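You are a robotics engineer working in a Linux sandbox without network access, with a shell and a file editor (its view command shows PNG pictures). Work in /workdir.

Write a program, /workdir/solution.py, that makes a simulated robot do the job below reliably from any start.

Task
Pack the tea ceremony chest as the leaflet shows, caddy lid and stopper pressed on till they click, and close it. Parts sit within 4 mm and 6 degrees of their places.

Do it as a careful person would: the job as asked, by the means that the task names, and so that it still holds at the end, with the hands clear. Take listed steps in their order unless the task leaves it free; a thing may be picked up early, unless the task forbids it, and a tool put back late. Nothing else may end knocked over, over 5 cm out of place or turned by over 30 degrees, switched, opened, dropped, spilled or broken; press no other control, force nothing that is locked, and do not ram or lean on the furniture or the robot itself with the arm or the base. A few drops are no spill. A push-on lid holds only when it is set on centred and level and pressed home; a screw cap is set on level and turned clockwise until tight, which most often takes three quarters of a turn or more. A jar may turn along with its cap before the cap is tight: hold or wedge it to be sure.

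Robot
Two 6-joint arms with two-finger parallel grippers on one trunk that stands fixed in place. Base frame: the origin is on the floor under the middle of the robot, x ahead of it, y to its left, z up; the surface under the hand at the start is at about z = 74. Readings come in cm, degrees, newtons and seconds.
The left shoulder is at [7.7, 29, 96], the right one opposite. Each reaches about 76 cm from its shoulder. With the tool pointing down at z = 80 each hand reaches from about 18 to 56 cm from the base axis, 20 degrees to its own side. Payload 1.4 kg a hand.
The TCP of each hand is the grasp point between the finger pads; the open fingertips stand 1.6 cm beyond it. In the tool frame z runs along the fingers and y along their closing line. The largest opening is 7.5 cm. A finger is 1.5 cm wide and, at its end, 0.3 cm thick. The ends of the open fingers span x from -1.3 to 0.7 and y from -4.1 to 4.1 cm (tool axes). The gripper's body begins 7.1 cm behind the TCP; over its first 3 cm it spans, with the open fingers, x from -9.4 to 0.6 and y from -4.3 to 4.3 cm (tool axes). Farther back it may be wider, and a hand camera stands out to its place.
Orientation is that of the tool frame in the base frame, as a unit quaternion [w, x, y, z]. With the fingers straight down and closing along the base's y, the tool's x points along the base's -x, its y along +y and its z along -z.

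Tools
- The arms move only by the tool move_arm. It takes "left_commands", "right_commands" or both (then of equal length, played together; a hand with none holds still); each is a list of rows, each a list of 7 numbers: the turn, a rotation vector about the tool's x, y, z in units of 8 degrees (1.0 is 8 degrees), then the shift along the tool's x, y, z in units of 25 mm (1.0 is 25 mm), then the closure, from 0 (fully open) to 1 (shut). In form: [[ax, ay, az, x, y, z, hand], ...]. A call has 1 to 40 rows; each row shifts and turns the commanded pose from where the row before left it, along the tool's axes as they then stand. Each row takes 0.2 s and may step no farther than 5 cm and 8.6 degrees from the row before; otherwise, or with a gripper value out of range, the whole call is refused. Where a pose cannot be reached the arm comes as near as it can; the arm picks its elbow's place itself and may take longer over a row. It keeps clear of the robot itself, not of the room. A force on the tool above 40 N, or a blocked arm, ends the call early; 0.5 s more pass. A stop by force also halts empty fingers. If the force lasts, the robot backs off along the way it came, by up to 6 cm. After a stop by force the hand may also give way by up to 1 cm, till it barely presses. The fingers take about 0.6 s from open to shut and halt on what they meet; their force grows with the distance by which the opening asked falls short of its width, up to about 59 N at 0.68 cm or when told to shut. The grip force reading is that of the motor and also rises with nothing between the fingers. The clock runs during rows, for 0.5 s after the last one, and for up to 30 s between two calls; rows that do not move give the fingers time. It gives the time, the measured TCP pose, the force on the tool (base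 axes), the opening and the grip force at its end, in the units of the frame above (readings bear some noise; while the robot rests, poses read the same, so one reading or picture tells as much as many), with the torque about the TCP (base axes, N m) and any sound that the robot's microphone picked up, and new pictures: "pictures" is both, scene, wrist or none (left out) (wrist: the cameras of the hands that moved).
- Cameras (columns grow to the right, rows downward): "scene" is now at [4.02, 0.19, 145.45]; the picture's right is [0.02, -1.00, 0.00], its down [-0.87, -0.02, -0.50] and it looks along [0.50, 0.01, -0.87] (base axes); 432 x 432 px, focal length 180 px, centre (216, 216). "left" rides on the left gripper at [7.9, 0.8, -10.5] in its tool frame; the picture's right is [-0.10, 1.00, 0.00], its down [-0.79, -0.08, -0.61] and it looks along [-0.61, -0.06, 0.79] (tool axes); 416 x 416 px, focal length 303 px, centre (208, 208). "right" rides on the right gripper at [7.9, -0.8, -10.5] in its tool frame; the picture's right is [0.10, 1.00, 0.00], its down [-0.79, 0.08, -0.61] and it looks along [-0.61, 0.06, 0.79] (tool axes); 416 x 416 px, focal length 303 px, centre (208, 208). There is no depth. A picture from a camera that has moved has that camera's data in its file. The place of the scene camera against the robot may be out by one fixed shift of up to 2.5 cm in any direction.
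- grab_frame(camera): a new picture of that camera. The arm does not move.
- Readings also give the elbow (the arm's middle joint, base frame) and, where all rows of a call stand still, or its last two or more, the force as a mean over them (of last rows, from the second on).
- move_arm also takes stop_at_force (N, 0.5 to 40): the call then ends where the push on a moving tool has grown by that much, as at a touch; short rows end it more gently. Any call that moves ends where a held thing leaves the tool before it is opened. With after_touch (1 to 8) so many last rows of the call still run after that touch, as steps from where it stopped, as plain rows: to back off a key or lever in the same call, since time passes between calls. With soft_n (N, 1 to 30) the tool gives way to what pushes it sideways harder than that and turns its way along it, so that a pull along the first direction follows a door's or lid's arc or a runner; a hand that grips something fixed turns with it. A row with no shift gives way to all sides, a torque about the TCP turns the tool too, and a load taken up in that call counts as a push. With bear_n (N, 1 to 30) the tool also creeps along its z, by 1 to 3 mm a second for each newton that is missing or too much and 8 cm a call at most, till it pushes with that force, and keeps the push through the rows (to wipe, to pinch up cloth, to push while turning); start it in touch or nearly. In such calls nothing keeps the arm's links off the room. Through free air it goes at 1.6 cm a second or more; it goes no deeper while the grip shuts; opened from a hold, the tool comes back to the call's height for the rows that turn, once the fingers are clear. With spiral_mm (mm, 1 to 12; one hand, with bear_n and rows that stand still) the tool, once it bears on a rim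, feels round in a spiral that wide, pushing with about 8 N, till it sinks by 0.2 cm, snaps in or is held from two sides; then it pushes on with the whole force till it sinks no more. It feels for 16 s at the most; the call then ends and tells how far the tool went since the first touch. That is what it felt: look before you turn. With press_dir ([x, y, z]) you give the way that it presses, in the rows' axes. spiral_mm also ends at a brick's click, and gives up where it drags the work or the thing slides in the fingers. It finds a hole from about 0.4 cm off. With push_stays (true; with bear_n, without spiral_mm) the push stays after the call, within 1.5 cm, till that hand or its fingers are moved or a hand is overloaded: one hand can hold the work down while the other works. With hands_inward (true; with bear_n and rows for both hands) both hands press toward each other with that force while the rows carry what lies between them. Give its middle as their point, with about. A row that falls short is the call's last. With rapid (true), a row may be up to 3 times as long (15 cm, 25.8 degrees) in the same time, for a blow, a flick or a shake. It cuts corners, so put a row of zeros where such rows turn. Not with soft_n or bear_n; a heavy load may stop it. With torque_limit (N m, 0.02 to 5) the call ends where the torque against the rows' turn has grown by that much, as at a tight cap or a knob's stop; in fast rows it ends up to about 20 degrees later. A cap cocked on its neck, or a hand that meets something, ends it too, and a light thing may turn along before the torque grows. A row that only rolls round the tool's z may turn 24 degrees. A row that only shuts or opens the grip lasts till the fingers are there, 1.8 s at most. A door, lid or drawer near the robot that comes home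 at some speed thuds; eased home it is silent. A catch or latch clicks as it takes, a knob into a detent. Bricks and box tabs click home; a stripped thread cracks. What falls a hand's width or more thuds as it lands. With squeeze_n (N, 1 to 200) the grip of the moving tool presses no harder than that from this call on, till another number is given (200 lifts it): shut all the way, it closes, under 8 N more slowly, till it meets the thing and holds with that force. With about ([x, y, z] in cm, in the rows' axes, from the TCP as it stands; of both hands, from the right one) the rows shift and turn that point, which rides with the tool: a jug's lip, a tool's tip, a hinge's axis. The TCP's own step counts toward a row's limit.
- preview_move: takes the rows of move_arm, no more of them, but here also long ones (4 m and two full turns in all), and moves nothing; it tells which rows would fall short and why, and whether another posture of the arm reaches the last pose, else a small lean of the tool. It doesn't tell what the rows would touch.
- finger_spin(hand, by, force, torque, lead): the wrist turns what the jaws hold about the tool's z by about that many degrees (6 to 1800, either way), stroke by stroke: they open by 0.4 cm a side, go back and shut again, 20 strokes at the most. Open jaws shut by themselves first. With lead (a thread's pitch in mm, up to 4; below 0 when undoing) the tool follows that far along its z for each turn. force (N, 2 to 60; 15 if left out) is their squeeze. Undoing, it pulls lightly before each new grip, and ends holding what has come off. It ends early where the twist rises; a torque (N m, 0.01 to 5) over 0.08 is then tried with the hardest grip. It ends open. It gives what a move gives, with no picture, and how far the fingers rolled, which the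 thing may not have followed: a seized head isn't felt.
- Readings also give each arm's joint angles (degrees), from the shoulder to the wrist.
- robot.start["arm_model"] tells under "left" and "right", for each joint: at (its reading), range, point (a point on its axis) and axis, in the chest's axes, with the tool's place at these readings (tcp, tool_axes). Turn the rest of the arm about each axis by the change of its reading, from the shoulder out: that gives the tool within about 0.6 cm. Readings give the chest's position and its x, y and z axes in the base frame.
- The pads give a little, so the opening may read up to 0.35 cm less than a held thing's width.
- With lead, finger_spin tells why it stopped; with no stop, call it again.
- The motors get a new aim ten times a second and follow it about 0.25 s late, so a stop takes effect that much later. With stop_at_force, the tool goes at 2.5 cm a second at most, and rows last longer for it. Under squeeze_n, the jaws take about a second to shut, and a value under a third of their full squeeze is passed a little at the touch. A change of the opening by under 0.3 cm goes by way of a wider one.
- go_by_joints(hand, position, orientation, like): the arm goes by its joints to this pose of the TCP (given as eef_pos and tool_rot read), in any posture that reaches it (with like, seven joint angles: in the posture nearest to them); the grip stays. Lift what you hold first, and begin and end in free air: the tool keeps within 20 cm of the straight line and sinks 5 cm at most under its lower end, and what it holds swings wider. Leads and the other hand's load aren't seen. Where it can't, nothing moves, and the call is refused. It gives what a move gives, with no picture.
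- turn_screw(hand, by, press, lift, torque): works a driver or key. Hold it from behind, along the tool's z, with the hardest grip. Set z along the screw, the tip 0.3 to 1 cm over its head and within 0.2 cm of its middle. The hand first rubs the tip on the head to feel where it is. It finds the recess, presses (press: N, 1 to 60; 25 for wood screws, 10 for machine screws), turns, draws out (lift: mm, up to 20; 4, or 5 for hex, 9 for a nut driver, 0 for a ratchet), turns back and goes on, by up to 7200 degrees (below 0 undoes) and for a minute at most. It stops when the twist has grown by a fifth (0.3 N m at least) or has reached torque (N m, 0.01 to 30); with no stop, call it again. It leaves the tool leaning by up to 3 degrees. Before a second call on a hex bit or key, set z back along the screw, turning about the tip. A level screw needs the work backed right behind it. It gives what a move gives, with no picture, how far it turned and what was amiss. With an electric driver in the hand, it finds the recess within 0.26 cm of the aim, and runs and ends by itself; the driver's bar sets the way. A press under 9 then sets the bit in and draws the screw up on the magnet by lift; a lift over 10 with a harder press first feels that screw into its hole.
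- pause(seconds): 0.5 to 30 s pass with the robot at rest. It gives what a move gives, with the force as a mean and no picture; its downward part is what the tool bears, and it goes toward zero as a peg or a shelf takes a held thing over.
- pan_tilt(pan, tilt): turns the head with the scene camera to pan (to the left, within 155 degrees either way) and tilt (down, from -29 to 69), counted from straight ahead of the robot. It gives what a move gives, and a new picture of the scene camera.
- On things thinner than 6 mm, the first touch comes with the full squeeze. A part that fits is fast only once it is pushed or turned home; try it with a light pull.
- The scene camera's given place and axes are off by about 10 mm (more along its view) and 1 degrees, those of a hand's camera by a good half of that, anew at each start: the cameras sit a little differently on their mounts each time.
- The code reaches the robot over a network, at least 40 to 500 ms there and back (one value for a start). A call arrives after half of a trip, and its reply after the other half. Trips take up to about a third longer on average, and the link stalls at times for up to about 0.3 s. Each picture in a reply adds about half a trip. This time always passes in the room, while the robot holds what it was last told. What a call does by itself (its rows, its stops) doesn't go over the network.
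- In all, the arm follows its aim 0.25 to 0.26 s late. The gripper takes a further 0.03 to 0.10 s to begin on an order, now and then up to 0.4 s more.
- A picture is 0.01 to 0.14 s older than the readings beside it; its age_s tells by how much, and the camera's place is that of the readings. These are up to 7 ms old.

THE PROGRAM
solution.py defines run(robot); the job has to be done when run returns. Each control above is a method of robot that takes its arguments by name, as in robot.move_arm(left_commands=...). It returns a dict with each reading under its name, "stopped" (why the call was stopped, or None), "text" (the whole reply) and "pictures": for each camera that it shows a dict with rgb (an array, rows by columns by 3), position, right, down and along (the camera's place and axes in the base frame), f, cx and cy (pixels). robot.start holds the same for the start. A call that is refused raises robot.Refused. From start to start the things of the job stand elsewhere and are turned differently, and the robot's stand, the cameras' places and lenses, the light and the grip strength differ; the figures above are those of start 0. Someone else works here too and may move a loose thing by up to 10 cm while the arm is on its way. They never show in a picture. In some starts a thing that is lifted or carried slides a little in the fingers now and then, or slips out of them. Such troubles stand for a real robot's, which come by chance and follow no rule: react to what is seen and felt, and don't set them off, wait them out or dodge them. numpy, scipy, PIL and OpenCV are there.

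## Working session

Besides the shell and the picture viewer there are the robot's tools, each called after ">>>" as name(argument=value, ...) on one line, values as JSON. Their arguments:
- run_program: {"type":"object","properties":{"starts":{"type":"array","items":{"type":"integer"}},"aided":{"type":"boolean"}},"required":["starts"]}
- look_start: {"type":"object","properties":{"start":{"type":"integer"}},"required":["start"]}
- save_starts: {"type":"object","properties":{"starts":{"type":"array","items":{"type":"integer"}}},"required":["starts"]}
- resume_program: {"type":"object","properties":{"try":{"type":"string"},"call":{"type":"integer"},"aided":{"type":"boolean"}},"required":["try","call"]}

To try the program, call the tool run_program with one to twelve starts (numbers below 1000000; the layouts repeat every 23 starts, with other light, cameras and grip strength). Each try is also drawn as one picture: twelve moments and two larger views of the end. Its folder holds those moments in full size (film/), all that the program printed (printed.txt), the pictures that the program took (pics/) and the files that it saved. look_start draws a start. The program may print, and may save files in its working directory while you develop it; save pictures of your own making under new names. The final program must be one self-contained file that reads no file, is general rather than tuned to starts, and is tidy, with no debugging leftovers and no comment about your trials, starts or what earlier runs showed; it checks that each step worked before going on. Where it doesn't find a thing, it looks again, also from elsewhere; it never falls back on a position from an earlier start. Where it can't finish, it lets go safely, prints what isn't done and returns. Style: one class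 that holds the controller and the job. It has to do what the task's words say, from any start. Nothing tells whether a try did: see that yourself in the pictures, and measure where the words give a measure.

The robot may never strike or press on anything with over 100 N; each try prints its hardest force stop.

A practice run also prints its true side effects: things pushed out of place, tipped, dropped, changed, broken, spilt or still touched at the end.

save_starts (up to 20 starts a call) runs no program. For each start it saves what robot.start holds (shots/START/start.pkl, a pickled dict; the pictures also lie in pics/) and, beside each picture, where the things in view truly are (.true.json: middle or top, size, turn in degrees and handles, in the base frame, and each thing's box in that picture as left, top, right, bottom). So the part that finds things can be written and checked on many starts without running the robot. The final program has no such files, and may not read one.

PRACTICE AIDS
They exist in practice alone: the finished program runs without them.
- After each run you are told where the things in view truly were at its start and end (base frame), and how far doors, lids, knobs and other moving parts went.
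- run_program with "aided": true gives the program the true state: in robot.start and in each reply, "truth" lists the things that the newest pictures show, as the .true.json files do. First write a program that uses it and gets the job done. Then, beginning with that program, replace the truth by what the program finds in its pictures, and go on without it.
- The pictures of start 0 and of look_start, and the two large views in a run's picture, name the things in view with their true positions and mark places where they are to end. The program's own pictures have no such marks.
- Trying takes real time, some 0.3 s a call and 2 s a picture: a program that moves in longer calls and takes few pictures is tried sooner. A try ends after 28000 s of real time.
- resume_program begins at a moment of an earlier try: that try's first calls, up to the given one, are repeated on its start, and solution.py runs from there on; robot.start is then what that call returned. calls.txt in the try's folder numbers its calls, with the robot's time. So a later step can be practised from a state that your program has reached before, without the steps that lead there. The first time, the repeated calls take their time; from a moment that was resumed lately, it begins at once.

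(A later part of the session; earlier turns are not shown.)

View /workdir/tmp/m.png

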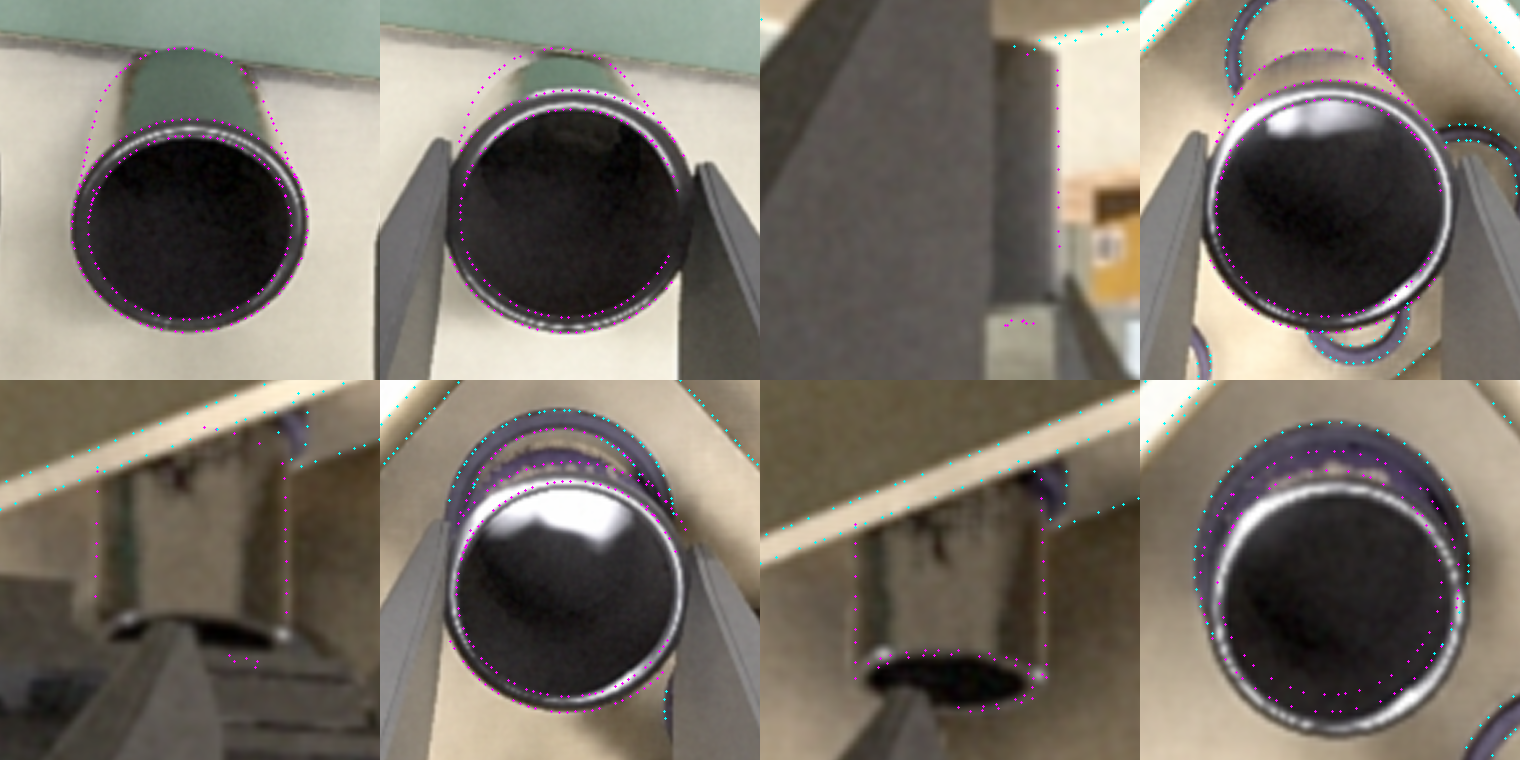

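```bash
cd /workdir && wc -l src/*.py && cat src/a_geom.py src/b_parts.py
```

```text
   334 src/a_geom.py
    50 src/b_parts.py
    37 src/c_colour.py
   187 src/c_vision.py
   210 src/c_where.py
   103 src/d_paths.py
   170 src/d_plans.py
    26 src/e_class.py
    99 src/f_belief.py
   206 src/f_seeing.py
   169 src/g_motion.py
    86 src/h_plan.py
   205 src/i_handle.py
    97 src/y_job.py
    71 src/z_dev.py
  2050 total
"""Pack the tea ceremony chest as its leaflet shows.

Lengths are in cm and angles in radians; a pose is a 4 x 4 matrix.  A part's own frame has its
origin in the middle of its underside, z up, and y along its long side.
"""
from contextlib import suppress
from functools import lru_cache
from types import SimpleNamespace as Record

import cv2
import numpy as np
from scipy.spatial.distance import cdist

DEG = np.pi / 180
UP = np.array([0.0, 0.0, 1.0])
TABLE = 74.0


# ---------------------------------------------------------------------------------- poses

def pose(at=(0, 0, 0), turn=(0, 0, 0)):
    """The pose with this origin and this rotation vector."""
    T = np.eye(4)
    T[:3, :3] = cv2.Rodrigues(np.array(turn, float))[0]
    T[:3, 3] = at
    return T


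def yawed(angle, at=(0, 0, 0)):
    return pose(at, (0, 0, angle))


def nudge(twist):
    """The pose that belongs to six numbers: a shift and a rotation vector."""
    return pose(twist[:3], twist[3:])


def twist_of(T):
    return np.r_[T[:3, 3], cv2.Rodrigues(T[:3, :3].copy())[0].ravel()]


def inverse(T):
    return np.linalg.inv(T)


def shifted(T, by):
    return pose(by) @ T


def placed(T, at):
    return shifted(T, at - T[:3, 3])


def apply(T, points):
    """Points carried by a pose, or by each pose of a stack."""
    return points @ np.swapaxes(T[..., :3, :3], -1, -2) + (T[..., None, :3, 3] if T.ndim > 2 else T[:3, 3])


def adjoint(T):
    """The matrix that takes a small twist from the frame T to the frame that T is given in."""
    R = T[:3, :3]
    return np.block([[R, np.cross(T[:3, 3], R.T).T], [np.zeros((3, 3)), R]])


def norm(v):
    return np.linalg.norm(v, axis=-1)


def unit(v):
    return v / np.maximum(norm(v), 1e-9)[..., None]


def wrap(angle):
    return (angle + np.pi) % (2 * np.pi) - np.pi


@lru_cache(None)
def directions(count):
    """Unit vectors spread evenly over the sphere."""
    z, angle = np.linspace(1, -1, count), np.arange(count) * 2.399963
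    return np.c_[np.sqrt(1 - z * z) * np.cos(angle), np.sqrt(1 - z * z) * np.sin(angle), z]


def yaw_of(T):
    return np.arctan2(-T[..., 0, 1], T[..., 1, 1])


def tilt_of(T):
    return np.arccos(np.clip(T[..., 2, 2], -1, 1))


def swung(T, old, new):
    """T turned about its own origin by the least turn that takes the direction old to new."""
    axis = np.cross(old, new)
    return placed(pose(turn=unit(axis) * np.arctan2(norm(axis), np.dot(old, new))) @ T, T[:3, 3])


# ----------------------------------------------------------------------------------- arms

SIDE = {"left": 1, "right": -1}
OTHER = {"left": "right", "right": "left"}
JOINT_LOW = np.array([-148, -88, 14, -88, 2, -118]) * DEG
JOINT_HIGH = np.array([173, 118, 175, 88, 178, 118]) * DEG
WRIST = np.array([-4.4, 0.0, -16.63])
LINK_MASS = np.array([0.0, 1.4, 1.0, 0.45, 0.4, 0.75])

# Cuts through a finger in tool axes: z, back x, front x, inner y and outer y (from the pad).
FINGER = np.array([
    [1.58, 0.05, 0.54, 0.00, 0.12],
    [1.35, -0.42, 0.71, 0.00, 0.24],
    [0.20, -1.54, 0.71, 0.00, 0.45],
    [-1.0, -2.52, 0.72, 0.04, 0.65],
    [-1.7, -3.19, 0.73, 0.09, 0.84],
    [-2.3, -3.70, 0.73, 0.12, 1.11],
    [-3.5, -4.71, 0.74, 0.18, 1.60],
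    [-4.8, -6.02, 0.75, 0.26, 2.13],
    [-5.7, -7.30, 0.75, 0.30, 2.50],
    [-7.1, -9.40, 0.75, 0.35, 2.60]])

RAIL = np.array([[x, y, z] for x in (-9.4, 0.75) for y in (-4.6, 4.6) for z in (-7.0, -10.0)])

# Balls (x, y, z, radius) that cover the rest of a hand: its rail, its motor and its camera.
HAND_BALLS = np.array(
    [[x, y, -8.4, 1.6] for x in (-8.0, -5.6, -3.2, -0.8) for y in (-3, -1, 1, 3)]
    + [[-4.4, 0, z, 3.4] for z in (-11.5, -14.0, -16.6)]
    + [[x, 0, -10.5, 1.0] for x in (1.5, 3.0, 4.5, 6.0)] + [[7.9, 0, -10.5, 1.7]])


def shoulder(hand):
    return np.array([6.0, 30.0 * SIDE[hand], 96.0])


def aim(at, heading, pitch, roll=0.0):
    """A tool pose: fingers down, leaned by pitch towards the heading, the camera trailing."""
    return yawed(heading, at) @ pose(turn=(roll, 0, 0)) @ pose(turn=(0, np.pi - pitch, 0))


def forward(hand, q):
    """Tool pose, points on the joint axes, and each joint's twist in the base frame."""
    s = SIDE[hand]
    points = shoulder(hand) + [[0, 0, 0], [2, 0, 0], [2, 0, 26.4], [-4, 0, 50.9], [-4, 0, 58.3], [-4, 0, 58.3]]
    axes = np.array([[0, 0, -s], [0, 1, 0], [0, 1, 0], [0, 1, 0], [-s, 0, 0], [0, 1, 0]], float)
    tool = pose(points[5], (s * np.pi / 2, 0, 0)) @ pose(-WRIST)
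    T = np.eye(4)
    for j in range(6):
        step = pose(points[j], axes[j] * q[j])
        step[:3, 3] -= step[:3, :3] @ points[j]
        points[j], axes[j] = apply(T, points[j]), T[:3, :3] @ axes[j]
        T = T @ step
    return T @ tool, points, np.hstack([np.cross(points, axes), axes]).T


def joints_for(hand, T):
    """Joint angles for a tool pose or a stack of them; NaN where the arm is too short."""
    s = SIDE[hand]
    R = T[..., :3, :3]
    wrist = T[..., :3, 3] + R @ WRIST - shoulder(hand)
    bearing = np.arctan2(wrist[..., 1], wrist[..., 0])
    cos, sin = np.cos(bearing)[..., None], np.sin(bearing)[..., None]
    out, across = cos * R[..., 0, :] + sin * R[..., 1, :], cos * R[..., 1, :] - sin * R[..., 0, :]
    slope = np.arctan2(out[..., 2], R[..., 2, 2])
    level = np.cos(slope)[..., None] * out - np.sin(slope)[..., None] * R[..., 2, :]
    u, v = norm(wrist[..., :2]) - 2 - 7.4 * np.sin(slope), wrist[..., 2] - 7.4 * np.cos(slope)
    upper, fore = 26.4, np.hypot(6, 24.5)
    with np.errstate(invalid="ignore"):
        bend = np.arccos((u * u + v * v - upper ** 2 - fore ** 2) / (2 * upper * fore))
    lift = np.arctan2(u, v) - np.arctan2(fore * np.sin(bend), upper + fore * np.cos(bend))
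    elbow = bend + np.arctan2(6, 24.5)
    return np.stack([-s * bearing, lift, elbow, wrap(slope - lift - elbow),
                     np.arccos(np.clip(-s * across[..., 2], -1, 1)),
                     np.arctan2(s * level[..., 1], level[..., 0])], -1)


def joint_room(q):
    """How far the joints are from their nearest limit."""
    return np.nan_to_num(np.minimum(q - JOINT_LOW, JOINT_HIGH - q).min(-1), nan=-1.0)


def strains(hand, q, play):
    """What sets each link off its motor's reading: a constant, gear play, and its load's size and side."""
    tool, points, twists = forward(hand, q)
    middles = np.vstack([points[0], (points[1:5] + points[2:]) / 2, apply(tool, np.array([-3.5, 0, -10]))])
    rise = twists[2] + np.outer(middles[:, 1], twists[3]) - np.outer(middles[:, 0], twists[4])
    load = 0.0981 * LINK_MASS @ np.tril(rise)
    side = np.tanh(load / 0.1)
    return np.array([np.ones(6), play * (1 - abs(side)), load, side])


def finger_cuts(opening, side):
    """The corners of one finger, cut by cut."""
    z, back, front, inner, outer = FINGER.T
    corners = [(back, inner), (back, outer), (front, outer), (front, inner)][::side]
    return np.stack([np.c_[x, side * (opening / 2 + y), z] for x, y in corners], 1)


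def hand_balls(opening):
    """Balls that cover a whole hand; those along the fingers have no radius."""
    z = np.array([1.55, 1.0, 0.4, -0.3, -1.0, -1.7, -2.4, -3.1, -3.8, -4.5, -5.2, -6.1, -7.1])
    back, front, inner, outer = (np.interp(-z, -FINGER[:, 0], column) for column in FINGER.T[1:])
    return np.vstack([np.c_[back + t * (front - back), side * (opening / 2 + y), z, 0 * z]
                      for side in (1, -1) for t in (0, 0.5, 1) for y in (inner, outer)] + [HAND_BALLS])


def arm_balls(hand, q, balls):
    """Balls in the base frame that cover an arm's links, and some more that ride on its tool."""
    tool, points, twists = forward(hand, q)
    fore = points[3] - points[2]
    knee = points[2] + 0.172 * fore - 0.203 * np.cross(twists[3:, 2], fore)
    motor = points[4] + 6.9 * SIDE[hand] * twists[3:, 4]
    links = [(points[1], points[2], 9, 4.5), (points[2], knee, 2, 6.5), (knee, points[3], 9, 3.3),
             (points[3], points[3], 1, 4.6), (points[3], points[4], 3, 3.2), (points[3], motor, 4, 3.6), (points[4], motor, 3, 3.3)]
    return np.vstack([np.c_[np.linspace(a, b, count), np.full(count, radius)] for a, b, count, radius in links]
                     + [np.c_[apply(tool, balls[:, :3]), balls[:, 3]]])


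# --------------------------------------------------------------------------------- shapes

CELL = 0.025
RIM = 3.0


def loft_edges(rings):
    """Short pieces of the edges of a body that is given as rings of corners.

    A row holds: the middle, the piece as a vector, the normals of both faces, a rank in 0..1
    for thinning out, and how much colour counts.
    """
    turned = np.roll(rings, -1, 1)
    normals = unit(np.cross(turned[1:] - rings[:-1], rings[1:] - turned[:-1]))
    around = np.concatenate([rings[1:-1], turned[1:-1], normals[:-1], normals[1:]], -1)
    along = np.concatenate([rings[:-1], rings[1:], np.roll(normals, 1, 1), normals], -1)
    lines = np.vstack([around.reshape(-1, 12), along.reshape(-1, 12)])
    lines = lines[norm(lines[:, 6:9] - lines[:, 9:]) > 0.01]
    count = np.ceil(norm(lines[:, 3:6] - lines[:, :3]) / 0.15).astype(int)
    index = np.arange(count.sum()) - np.repeat(np.cumsum(count) - count, count)
    lines, count = np.repeat(lines, count, 0), np.repeat(count, count)
    piece = (lines[:, 3:6] - lines[:, :3]) / count[:, None]
    return np.c_[lines[:, :3] + (index[:, None] + 0.5) * piece, piece, lines[:, 6:],
                 np.arange(len(lines)) * 0.618034 % 1, 0 * count]


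def solid(profile, at=(0, 0), stretch=None, gap=-99.0, looks=None):
    """A profile of (radius, height) points swept round a circle.

    With stretch it goes round a rectangle whose half length is the radius plus stretch; gap
    leaves out the middle of that length.  Looks is another profile to take the visible edges from.
    """
    profile, at = np.array(profile, float), np.r_[at, 0.0]
    sides = 48 if stretch is None else 4
    angle = (np.arange(sides) + 0.5) * 2 * np.pi / sides
    r, z = (np.array(looks or profile) / (1 if stretch is None else np.sqrt(0.5), 1)).T[..., None]
    edges = loft_edges(at + np.stack([r * np.cos(angle), r * np.sin(angle)
                                      + (stretch or 0) * np.sign(np.sin(angle)), z.clip(0.07) + 0 * angle], -1))
    radius, top = profile.max(0)
    inside = np.zeros((int((top + 2 * RIM) / CELL), int((radius + RIM) / CELL)), np.uint8)
    cv2.fillPoly(inside, [np.round((profile + [0, RIM]) / CELL).astype(np.int32)], 1)
    field = CELL * (cv2.distanceTransform(1 - inside, cv2.DIST_L2, 5)
                    - np.maximum(cv2.distanceTransform(inside, cv2.DIST_L2, 5) - 1, 0))
    half = np.array([radius, radius + (stretch or 0), 0])
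    return Record(at=at, stretch=stretch, gap=gap, field=field, edges=edges[abs(edges[:, 1]) > gap],
                  low=at - half + UP * profile[:, 1].min(), high=at + half + UP * top)


def solid_distance(body, points):
    """Signed distance from a solid, good up to RIM."""
    x, y = abs(points[..., 0] - body.at[0]), abs(points[..., 1] - body.at[1])
    r = np.hypot(x, y) if body.stretch is None else np.maximum(x, y - body.stretch)
    row = np.clip((points[..., 2] + RIM) / CELL + 0.5, 0, body.field.shape[0] - 1).astype(int)
    column = np.minimum(r / CELL + 0.5, body.field.shape[1] - 1).astype(int)
    return np.maximum(body.field[row, column], body.gap - y)


def distance(name, T, points):
    """Signed distance of points from a part that has the pose T."""
    shape, local = PARTS[name], apply(inverse(T), points)
    result = norm((abs(local - shape.middle) - shape.high + shape.middle).clip(0))
    near = result < RIM
    result[near] = np.min([solid_distance(body, local[near]) for body in shape.solids], 0)
    return result


def clearance(points, parts):
    """How far points are from the table and from all of some parts."""
    return np.min([points[..., 2] - TABLE] + [distance(name, T, points) for name, T in parts.items()], 0)


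def ground(board, points):
    """The height of the table or the board under some points."""
    return TABLE + (abs(apply(inverse(board), points)[..., :2]) < PARTS["board"].high[:2]).all(-1)


def hides(name, T, points, eye):
    """Which of the points a part hides from the eye."""
    start, result = apply(inverse(T), points), np.zeros(len(points), bool)
    ray = apply(inverse(T), eye) - start + 1e-9
    steps = 0.5 - 0.5 * np.cos(np.linspace(0.1, np.pi - 0.1, 30))
    for body in PARTS[name].solids:
        a, b = (body.low - start) / ray, (body.high - start) / ray
        enter, leave = np.minimum(a, b).max(1).clip(0), np.maximum(a, b).min(1).clip(max=1)
        k = np.flatnonzero((leave > enter + 1e-4) & ~result)
        if len(k):
            t = enter[k, None] + (leave - enter)[k, None] * steps
            result[k] = solid_distance(body, start[k, None] + t[..., None] * ray[k, None]).min(1) < -0.03
    return result


def ring(inner, outer, low, high, **where):
    return solid([(inner, low), (outer, low), (outer, high - 0.01), (outer - 0.01, high), (inner + 0.01, high),
                  (inner, high - 0.01), (inner, low), (outer, low)], **where)


def block(half, low, high, **where):
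    return solid([(0, low), (half, low), (half, high), (0, high)], **where)


def patch(colours, middle, size, normal):
    """A piece of a part's surface that has telling colours."""
    return Record(colours=colours.split(), points=middle + directions(12) * size, normal=np.array(normal))


def ends(under, over, height):
    return [patch(under, (0, 0, 0), (0.9, 0.9, 0), -UP), patch(over, (0, 0, height), (0.9, 0.9, 0), UP)]


def part(colours, *solids, strict=0.6, patches=()):
    """Solids joined into a part; strict tells how much the edges of the first one need its colours."""
    solids[0].edges[:, 13] = strict
    low, high = np.min([s.low for s in solids], 0), np.max([s.high for s in solids], 0)
    points = solids[0].edges[:, :3]
    return Record(colours=colours.split(), patches=patches, solids=solids, edges=np.vstack([s.edges for s in solids]),
                  points=points[solids[0].edges[:, 12] < 240 / len(points)], round=solids[0].stretch is None,
                  low=low, high=high, middle=(low + high) / 2, radius=norm(high - low) / 2)


PARTS = {
    "board": part("green", block(17, 0, 1, stretch=20, looks=[(0, 0.99), (17, 1), (0, 1.01)]),
                  ring(1.0, 1.38, 1, 1.78, at=(-11.6, -17.05)), ring(0.62, 1.0, 1, 1.48, at=(-4.5, -32.6)), strict=0.95),
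    "chest": part("wood", solid([(0, 0), (7.5, 0), (7.5, 8.6), (7.0, 8.6), (7.0, 0.62), (0, 0.62)], stretch=3.6),
                  ring(2.34, 2.74, 0.7, 1.22, at=(0, 5.2)), ring(2.09, 2.49, 0.7, 1.22, at=(3.3, -6.6)),
                  ring(1.99, 2.39, 0.7, 1.22, at=(-3.3, -7.0)), ring(1.39, 1.79, 0.7, 1.22, at=(-4.0, -1.8))),
    "tier": part("wood", solid([(0, 0), (6.85, 0), (6.85, 0.55), (7.5, 0.55), (7.5, 3.2), (6.9, 3.2), (6.9, 0.62),
                                (0, 0.62)], stretch=3.6), block(0.3, 0.7, 2.48, stretch=5.7),
                 *(ring(1.05, 1.35, 0.7, 1.12, at=(x, 0), stretch=7.6, gap=6) for x in (-3.6, 3.6))),
    "lid": part("wood", solid([(0, 0), (6.85, 0), (6.85, 0.95), (7.5, 0.95), (7.5, 1.2), (0, 1.2)], stretch=3.6),
                block(0.74, 1.2, 2.52, stretch=3.7)),
    "bowl": part("celadon", solid([(0, 0), (2.25, 0), (2.25, 0.7), (3.55, 1.35), (4.44, 2.6), (4.72, 4.0), (4.8, 5.55),
                                   (4.38, 5.55), (4.3, 4.0), (4.0, 2.8), (3.3, 1.8), (2.2, 1.2), (0, 1.2)])),
    "pad": part("purple", block(2.1, 0, 0.88)),
    "jar": part("blue", solid([(0, 0), (1.88, 0), (1.87, 2.7), (1.5, 3.5), (1.0, 4.0), (1.0, 5.0), (0.67, 5.0),
                               (0.67, 0.3), (0, 0.3)])),
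    "caddy": part("red tea", solid([(0, 0), (1.55, 0), (1.95, 0.7), (2.24, 2.0), (2.3, 2.69), (1.95, 2.7),
                                    (1.66, 3.05), (1.66, 3.1), (0, 3.1)]), patches=ends("red", "tea", 3.1)),
    "cap": part("red", solid([(0, 0.6), (2.0, 0.6), (2.0, 0), (2.3, 0), (2.27, 1.0), (2.07, 1.64), (0.9, 1.92),
                              (0, 2.0)]), patches=ends("red", "red", 2.0)),
    "fan": part("orange", block(0.9, 0, 1.6, stretch=7.6), patches=[
        patch("wood straw" if x and y > 0 else "orange", (0.9 * x, y, 0.8 + 0.8 * z), (0, 1.6, 0), (x, 0, z))
        for y in (-5.5, 5.5) for x, z in ((1, 0), (-1, 0), (0, 1), (0, -1))]),
    "holder": part("pink", solid([(0, 0), (1.28, 0), (1.3, 4.0), (0.99, 4.0), (0.99, 0.5), (0.8, 0.3), (0, 0.3)])),
    "case": part("brown", solid([(0, 0), (0.66, 0), (0.86, 0.22), (0.86, 1.44), (0.66, 1.66), (0, 1.66)], stretch=7.57),
                 block(0.66, 1.5, 1.69, stretch=0.87, looks=[(0, 1.68), (0.66, 1.69), (0, 1.7)])),
    "tube": part("black grey", solid([(0, 0), (1.95, 0), (1.96, 5.0), (1.69, 5.0), (1.69, 0.5), (1.5, 0.3), (0, 0.3)]),
                 patches=ends("grey", "black", 5.0)),
    "whisk": part("straw", solid([(0, 0), (1.0, 0), (1.35, 0.35), (1.5, 0.95), (1.35, 1.9), (0.9, 3.5), (0.89, 6.8),
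                                  (0, 6.8)]), strict=0.35),
    "stopper": part("straw", solid([(0, 0), (0.55, 0), (0.55, 0.68), (0.88, 0.68), (0.89, 2.2), (0, 2.2)])),
    "linen": part("white", block(0.86, 0, 6.0), strict=0.3),
}

# The wooden boxes, each with the height of its upper rim.
RIMS = {"chest": 8.6, "tier": 3.2, "lid": 1.2}

# Parts that are the same either way up.
REVERSIBLE = ("pad", "linen")

# Marks on top that tell which way round a part lies: their y, and their shade in millimetre cells
# as seen from the robot.  They are the fan's rivet and the writing on the case.
MARKS = {
    "fan": (7.5, ["########", "###++###", "##.  .##", "#+    +#", "#+    +#", "##.  .##", "###++###", "########"]),
    "case": (0.0, ["   .++..++.  .+ .+    ", "  .+######+..+#++#++. ", "    +####.  +####++++ ",
                   "    .####+   +###. .+ ", "  .+######+..###++.++ ", "  .+######+.+##+..+++ ",
                   "   .++###+. +#+   .++ ", "   .++++++. .++   .++ ", "   ..++. ..  .+  .++. "]),
}
```

```bash
cd /workdir && cat src/d_plans.py src/e_class.py src/f_belief.py
```

```text
# ---------------------------------------------------------------------------------- grips

# The middle of the rounded end of a finger, in tool axes.
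PAD = np.array([0.05, 0.0, 0.85])

# Where the pads may take each part: distance from its middle, height, width there, and a price.
SPOTS = {
    "chest": [(7.25, 7.0, 0.5, 0)],
    "tier": [(0, 1.7, 0.6, 0)],
    "lid": [(0, 2.2, 1.5, 0)],
    "fan": [(0, 1.05, 1.8, 0)],
    "case": [(0, 1.05, 1.8, 0)],
    "bowl": [(4.55, 4.7, 0.45, 0)],
    "pad": [(0, 0.97, 4.2, 0)],
    "caddy": [(0, 2.3, 4.6, 0)],
    "cap": [(0, 1.0, 4.6, 0)],
    "stopper": [(0, 1.7, 1.78, 0)],
    "jar": [(0, 4.75, 2.0, 0.2), (0, 2.0, 3.76, 0), (0, 1.1, 3.76, 0.3)],
    "tube": [(0, 4.4, 3.96, 0.4), (0, 3.7, 3.96, 0), (0, 2.5, 3.96, 0), (0, 1.1, 3.96, 0.4)],
    "holder": [(0, 3.3, 2.6, 0.2), (0, 2.4, 2.6, 0), (0, 1.1, 2.6, 0.4)],
    "whisk": [(0, 5.75, 1.8, 0), (0, 4.4, 1.8, 0), (0, 1.1, 3.0, 1.0)],
    "linen": [(0, 4.8, 1.72, 0), (0, 3.0, 1.72, 0)],
}

# How much wider than a part the fingers must be able to open.
SLACK = 0.7


@lru_cache(None)
def symmetries(name):
    """The turns that leave a part as it was."""
    count = 36 if PARTS[name].round else 2 if name in ("tier", "lid") else 1
    turns = [yawed(2 * np.pi * k / count) for k in range(count)]
    return np.array(turns + [turned_over(name, T, (np.pi, 0, 0)) for T in turns if name in REVERSIBLE])


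@lru_cache(None)
def grips(name):
    """All ways to hold a part: tool poses in the part's frame, with their widths and prices."""
    shape, ways = PARTS[name], []
    for out, height, width, price in SPOTS[name]:
        balls, spot = hand_balls(width + SLACK), (0, out, height) if shape.round else (-out, 0, height)
        for roll in (0, 90, -90) if name in MARKS else (0,):
            for heading in (0, 180) if name == "bowl" else (0,) if shape.round else (-90, 90):
                for pitch in range(-60, 150 if shape.round else 50, 5):
                    tool = (turned_over(name, np.eye(4), (0, roll * DEG, 0))
                            @ aim(spot, heading * DEG, pitch * DEG) @ pose(-PAD))
                    if (distance(name, np.eye(4), apply(tool, balls[:, :3])) > balls[:, 3] + 0.05).all():
                        ways.append((tool, width, price + min(abs(pitch - 12) / 60, 1)))
    tools, widths, prices = map(np.array, zip(*ways))
    return Record(tools=tools, widths=widths, prices=prices)


def gaps(tools, balls, parts):
    """How far balls that ride on the tool are from the table, from some parts and from the robot's stand."""
    points = apply(tools, balls[:, :3])
    return np.minimum(clearance(points, parts), np.maximum(points[..., 0] - 21, points[..., 2] - 85)) - balls[:, 3]


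def rise_for(name, T, parts):
    """How far a part must go straight up from a pose to be clear of all that is close round it."""
    points = apply(T, PARTS[name].points)
    tops = [apply(where, PARTS[other].points)[:, 2].max() for other, where in parts.items()
            if distance(other, where, points).min() < 2.5]
    return max([4.5] + [top + 1.5 - points[:, 2].min() for top in tops])


def free_map(parts, reserved):
    """For each cell of the map, its distance from all parts, from some kept areas and from the board's edge."""
    free = np.ones(MAP_SHAPE, np.uint8)
    areas = [apply(T, body.edges[:, :3]) for name, T in parts.items() for body in PARTS[name].solids[name == "board":]]
    for area in areas + reserved:
        cv2.fillConvexPoly(free, cv2.convexHull(map_pixels(area).round().astype(np.int32)), 0)
    return MAP_CELL * cv2.distanceTransform(free, cv2.DIST_L2, 5)


def map_pixels(points):
    return ((points[..., :2] - MAP_CORNER) / MAP_CELL)[..., ::-1]


def free_spots(name, turn, parts, reserved, count):
    """Points, well apart, on bare level ground where a part that is turned like this has room."""
    board, shape = parts["board"], PARTS[name]
    spots = apply(board, np.mgrid[-15:14:2, -55:56:1, 0:1].reshape(3, -1).T)
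    outline = np.vstack([size * (shape.points[::2] - shape.middle) for size in (0.3, 0.65, 1)]) @ turn[:3, :3].T
    points = spots[:, None] + outline
    off_board = (abs(apply(inverse(board), points)[..., :2]) - PARTS["board"].high[:2]).max(-1)
    room = np.minimum(sample(free_map(parts, reserved), map_pixels(points)).min(1),
                      1 + np.maximum(off_board.min(1), -off_board.max(1)))
    spots[:, 2] = ground(board, spots)
    worth, chosen = np.minimum(room, 5) - 0.03 * norm(abs(spots[:, :2]) - (38, 28)), []
    for spot in spots[[k for k in np.argsort(-worth) if room[k] > 1.5]]:
        if len(chosen) < count and all(norm(spot - other) > 8 for other in chosen):
            chosen.append(spot)
    return chosen


def stages(name, T, parts, reserved):
    """Ways to set a part down for a new grip, the plain ones first: where it is let go and where it comes to rest."""
    shape, yaws = PARTS[name], [yawed(yaw_of(parts["board"]) + 45 * DEG * k) for k in range(8)]
    turns = [(turn, turn) for turn in yaws[:1 if shape.round else 4 if name in RIMS else 8]]
    if tilt_of(T) > 60 * DEG:
        turns += [(turn @ T, turn @ T) for turn in yaws] if shape.round else [
            (turn @ pose(turn=(0, (rest + lean) * DEG, 0)), turn @ pose(turn=(0, rest * DEG, 0)))
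            for turn in yaws[::2] for rest, lean in ((0, 32), (0, -32), (90, 32))]

    def standing(turn, spot):
        middle = about_middle(name, spot, turn)
        return shifted(middle, UP * (spot[2] - apply(middle, shape.points)[:, 2].min() + 0.05))

    return [(standing(let_go, spot), standing(rest, spot)) for let_go, rest in turns
            for spot in free_spots(name, rest, parts, reserved, 12 if shape.round and rest[2, 2] > 0.9 else 4)]


def misfit(name, T, goal):
    """How far a part's middle is from where another pose has it, and by what angle it is off."""
    middle = PARTS[name].middle
    if PARTS[name].round:
        angle = tilt_of(inverse(goal) @ T)
        angle = min(angle, np.pi - angle) if name in REVERSIBLE else angle
    else:
        angle = min(norm(twist_of(inverse(goal @ turn) @ T)[3:]) for turn in symmetries(name))
    return norm(apply(T, middle) - apply(goal, middle)), angle


def raised(hand, q, height):
    """Joint angles like q, but lifted at the shoulder till the tool is about that high."""
    for _ in range(25):
        if forward(hand, q)[0][2, 3] < height:
            q = np.clip(q + np.array([0, -2, 0, 2, 0, 0]) * DEG, JOINT_LOW + 2 * DEG, JOINT_HIGH - 2 * DEG)
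    return q


def rounded(corners):
    """A path through some corners, which it cuts a little."""
    path = np.vstack([np.linspace(a, b, 12) for a, b in zip(corners, corners[1:])])
    for _ in range(8):
        path[1:-1] = (path[:-2] + path[1:-1] + path[2:]) / 3
    return path


# The leaflet's steps: what each part goes into, where, and how far it slides in at the end.
PLACES = {
    "tube": ("chest", (3.3, -6.6, 0.62), 0.6),
    "bowl": ("chest", (0, 5.2, 0.62), 0.6),
    "holder": ("chest", (-4.0, -1.8, 0.62), 0.6),
    "jar": ("chest", (-3.3, -7.0, 0.62), 0.6),
    "stopper": ("jar", (0, 0, 4.32), 0.68),
    "pad": ("bowl", (0, 0, 1.2), 0),
    "whisk": ("tube", (0, 0, 0.3), 4.7),
    "caddy": ("bowl", (0, 0, 2.08), 0),
    "linen": ("holder", (0, 0, 0.3), 3.7),
    "cap": ("caddy", (0, 0, 2.7), 0.5),
    "tier": ("chest", (0, 0, 8.05), 0.55),
    "fan": ("tier", (-3.6, 0, 0.62), 0.5),
    "case": ("tier", (3.6, 0, 0.62), 0.5),
    "lid": ("tier", (0, 0, 2.5), 0.7),
}
CLICKING = ("stopper", "cap")

# Offsets at which a part is tried on its seat.
DITHER = np.array([[0, 0, 0]] * 2 + [size * yawed(2.4 * k)[:3, 0] for k, size in enumerate(np.linspace(0.1, 0.2, 8))])

# Where both hands reach best into the chest.
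WORK_SPOT = np.array([39.0, -2.0])

# The fingers cannot open at the very bottom of the bowl, so they let the pad go a little above it.
LET_GO = {"pad": 0.35}


# How little is known at first about each kind of strain, joint by joint, and how much is left over.
STRAIN_DOUBT = np.array([[0.6, 0.7, 0.7, 2.0, 1.7, 2.4], [0.1, 0, 0, 0.15, 0.12, 0.12],
                         [0, 0.05, 0.08, 0.5, 0.5, 0.5], [0, 0, 0, 0.15, 0.15, 0.15]]) * DEG
STRAIN_USUAL = np.outer([0, -0.13, -0.02, -0.13, 0], np.ones(6)) * DEG
DRIFT = 0.12 * DEG


class Packer:
    """Drives both arms, keeps track of the parts and does the job."""

    def __init__(self, robot):
        self.robot = robot
        self.state = read_state(robot.start, None)
        self.covariance = np.zeros((0, 0))
        self.arms = {hand: Record(command=self.state.q[hand], leads=np.zeros((6, 2)), opening=WIDE,
                                  doubt=BAND_DOUBT, lost=True, errors=STRAIN_USUAL.copy(),
                                  slot=self.new_slot(np.r_[STRAIN_DOUBT.ravel(), np.full(6, DRIFT)]))
                     for hand in SIDE}
        self.nodes, self.gains, self.reserved, self.done, self.home = {}, {}, [], [], None
        for hand in SIDE:
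            self.put(hand + " base", pose(shoulder(hand), (0, -0.7 * DEG, 0)) @ pose(-shoulder(hand)))
            self.loosen(hand + " base", (1.2, 0.5, 0.4), (0.3 * DEG, 0.5 * DEG, 0), pose(shoulder(hand)))
            mount = inverse(forward(hand, self.state.q[hand])[0]) @ camera_pose(robot.start["pictures"][hand])
            self.put(hand + " camera", self.at(hand) @ mount, hand)
            self.loosen(hand + " camera", (0.35, 0.35, 0.7), 0.35 * DEG)

    # ---------------------------------------------------------------------------- belief
    # One Kalman filter holds the errors of both arms and the poses of all cameras and parts.
    # Each pose is kept relative to what carries it: a hand, another part, or the room (None).

    def new_slot(self, sigmas):
        first = len(self.covariance)
        self.covariance = np.pad(self.covariance, (0, len(sigmas)))
        self.covariance[first:, first:] = np.diag(sigmas ** 2)
        return slice(first, first + len(sigmas))

    def note(self, reply):
        self.advance(read_state(reply, self.state))
        return reply

    def advance(self, state):
        """Pass on to other readings; the farther an arm went, the less of its drift is known."""
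        before, self.state = self.state, state
        for hand, arm in self.arms.items():
            keep = np.exp(-abs(self.state.q[hand] - before.q[hand]).max() / (30 * DEG))
            drift = np.arange(arm.slot.stop - 6, arm.slot.stop)
            arm.errors[-1] *= keep
            self.covariance[drift] *= keep
            self.covariance[:, drift] *= keep
            self.covariance[drift, drift] += (1 - keep ** 2) * DRIFT ** 2

    def locate(self, name):
        """A pose in the base frame, and its twist for each of the filter's unknowns."""
        slope = np.zeros((6, len(self.covariance)))
        if name is None:
            return np.eye(4), slope
        if name in SIDE:
            causes = np.vstack([self.state.strains[name], np.ones(6)])
            T, _, twists = forward(name, self.state.q[name] + (causes * self.arms[name].errors).sum(0))
            base, slope = self.locate(name + " base")
            slope[:, self.arms[name].slot] = adjoint(base) @ np.hstack([twists * cause for cause in causes])
            return base @ T, slope
        node = self.nodes[name]
        T, slope = self.locate(node.parent)
        slope[:, node.slot] = adjoint(T @ node.local)
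        return T @ node.local, slope

    def at(self, name):
        return self.locate(name)[0]

    def motor_joints(self, hand, T):
        """The motor angles that truly bring the tool to a pose."""
        q, errors = joints_for(hand, inverse(self.at(hand + " base")) @ T), self.arms[hand].errors
        return q - (strains(hand, q, self.state.play[hand]) * errors[:-1]).sum(0) - errors[-1]

    def body(self, hand, q=None, fingers=False):
        """Balls that cover an arm at its present motor angles, or at others."""
        balls = arm_balls(hand, (self.state.q[hand] if q is None else q) + self.arms[hand].errors[0],
                          hand_balls(self.state.opening[hand]) if fingers else HAND_BALLS)
        return np.c_[apply(self.at(hand + " base"), balls[:, :3]), balls[:, 3]]

    def relation(self, name, reference):
        """How each unknown moves a thing, in its own axes, against another."""
        T, slope = self.locate(name)
        return adjoint(inverse(T)) @ (slope - self.locate(reference)[1])

    def put(self, name, T, parent=None):
        """Take a thing to be exactly at a pose, carried by parent."""
        slot = self.nodes[name].slot if name in self.nodes else self.new_slot(np.zeros(6))
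        self.nodes[name] = Record(parent=parent, local=inverse(self.at(parent)) @ T, slot=slot)
        self.covariance[slot] = self.covariance[:, slot] = 0

    def attach(self, name, parent):
        """Hand a thing over to another carrier, keeping all that is known of its pose."""
        node, change = self.nodes[name], np.eye(len(self.covariance))
        change[node.slot] = self.relation(name, parent)
        self.covariance = change @ self.covariance @ change.T
        node.parent, node.local = parent, inverse(self.at(parent)) @ self.at(name)

    def loosen(self, name, shift, turn, frame=None):
        """Allow that a thing has moved by about so much, in the axes of a frame or in its own."""
        slot = self.nodes[name].slot
        self.covariance[slot, slot] += scatter(shift, turn, None if frame is None else inverse(self.at(name)) @ frame)

    def update(self, slope, information, pull, trust=0.9):
        """Take in a fit.  It may be a mismatch, so it never removes all of the doubt."""
        across = self.covariance @ slope.T
        gain = across @ inverse(np.eye(6) + information @ (slope @ across + FIT_FLOOR))
        step = gain @ pull
        self.covariance -= trust * gain @ information @ across.T
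        self.covariance = (self.covariance + self.covariance.T) / 2
        for arm in self.arms.values():
            arm.errors += step[arm.slot].reshape(-1, 6)
        for node in self.nodes.values():
            node.local = node.local @ nudge(step[node.slot])

    def parts(self, *without):
        return {name: self.at(name) for name in PARTS if name in self.nodes and name not in without}

    def contents(self, carrier):
        return [name for name in PARTS if name in self.nodes and self.nodes[name].parent == carrier]

    def held(self, hand):
        return next(iter(self.contents(hand)), None)
```

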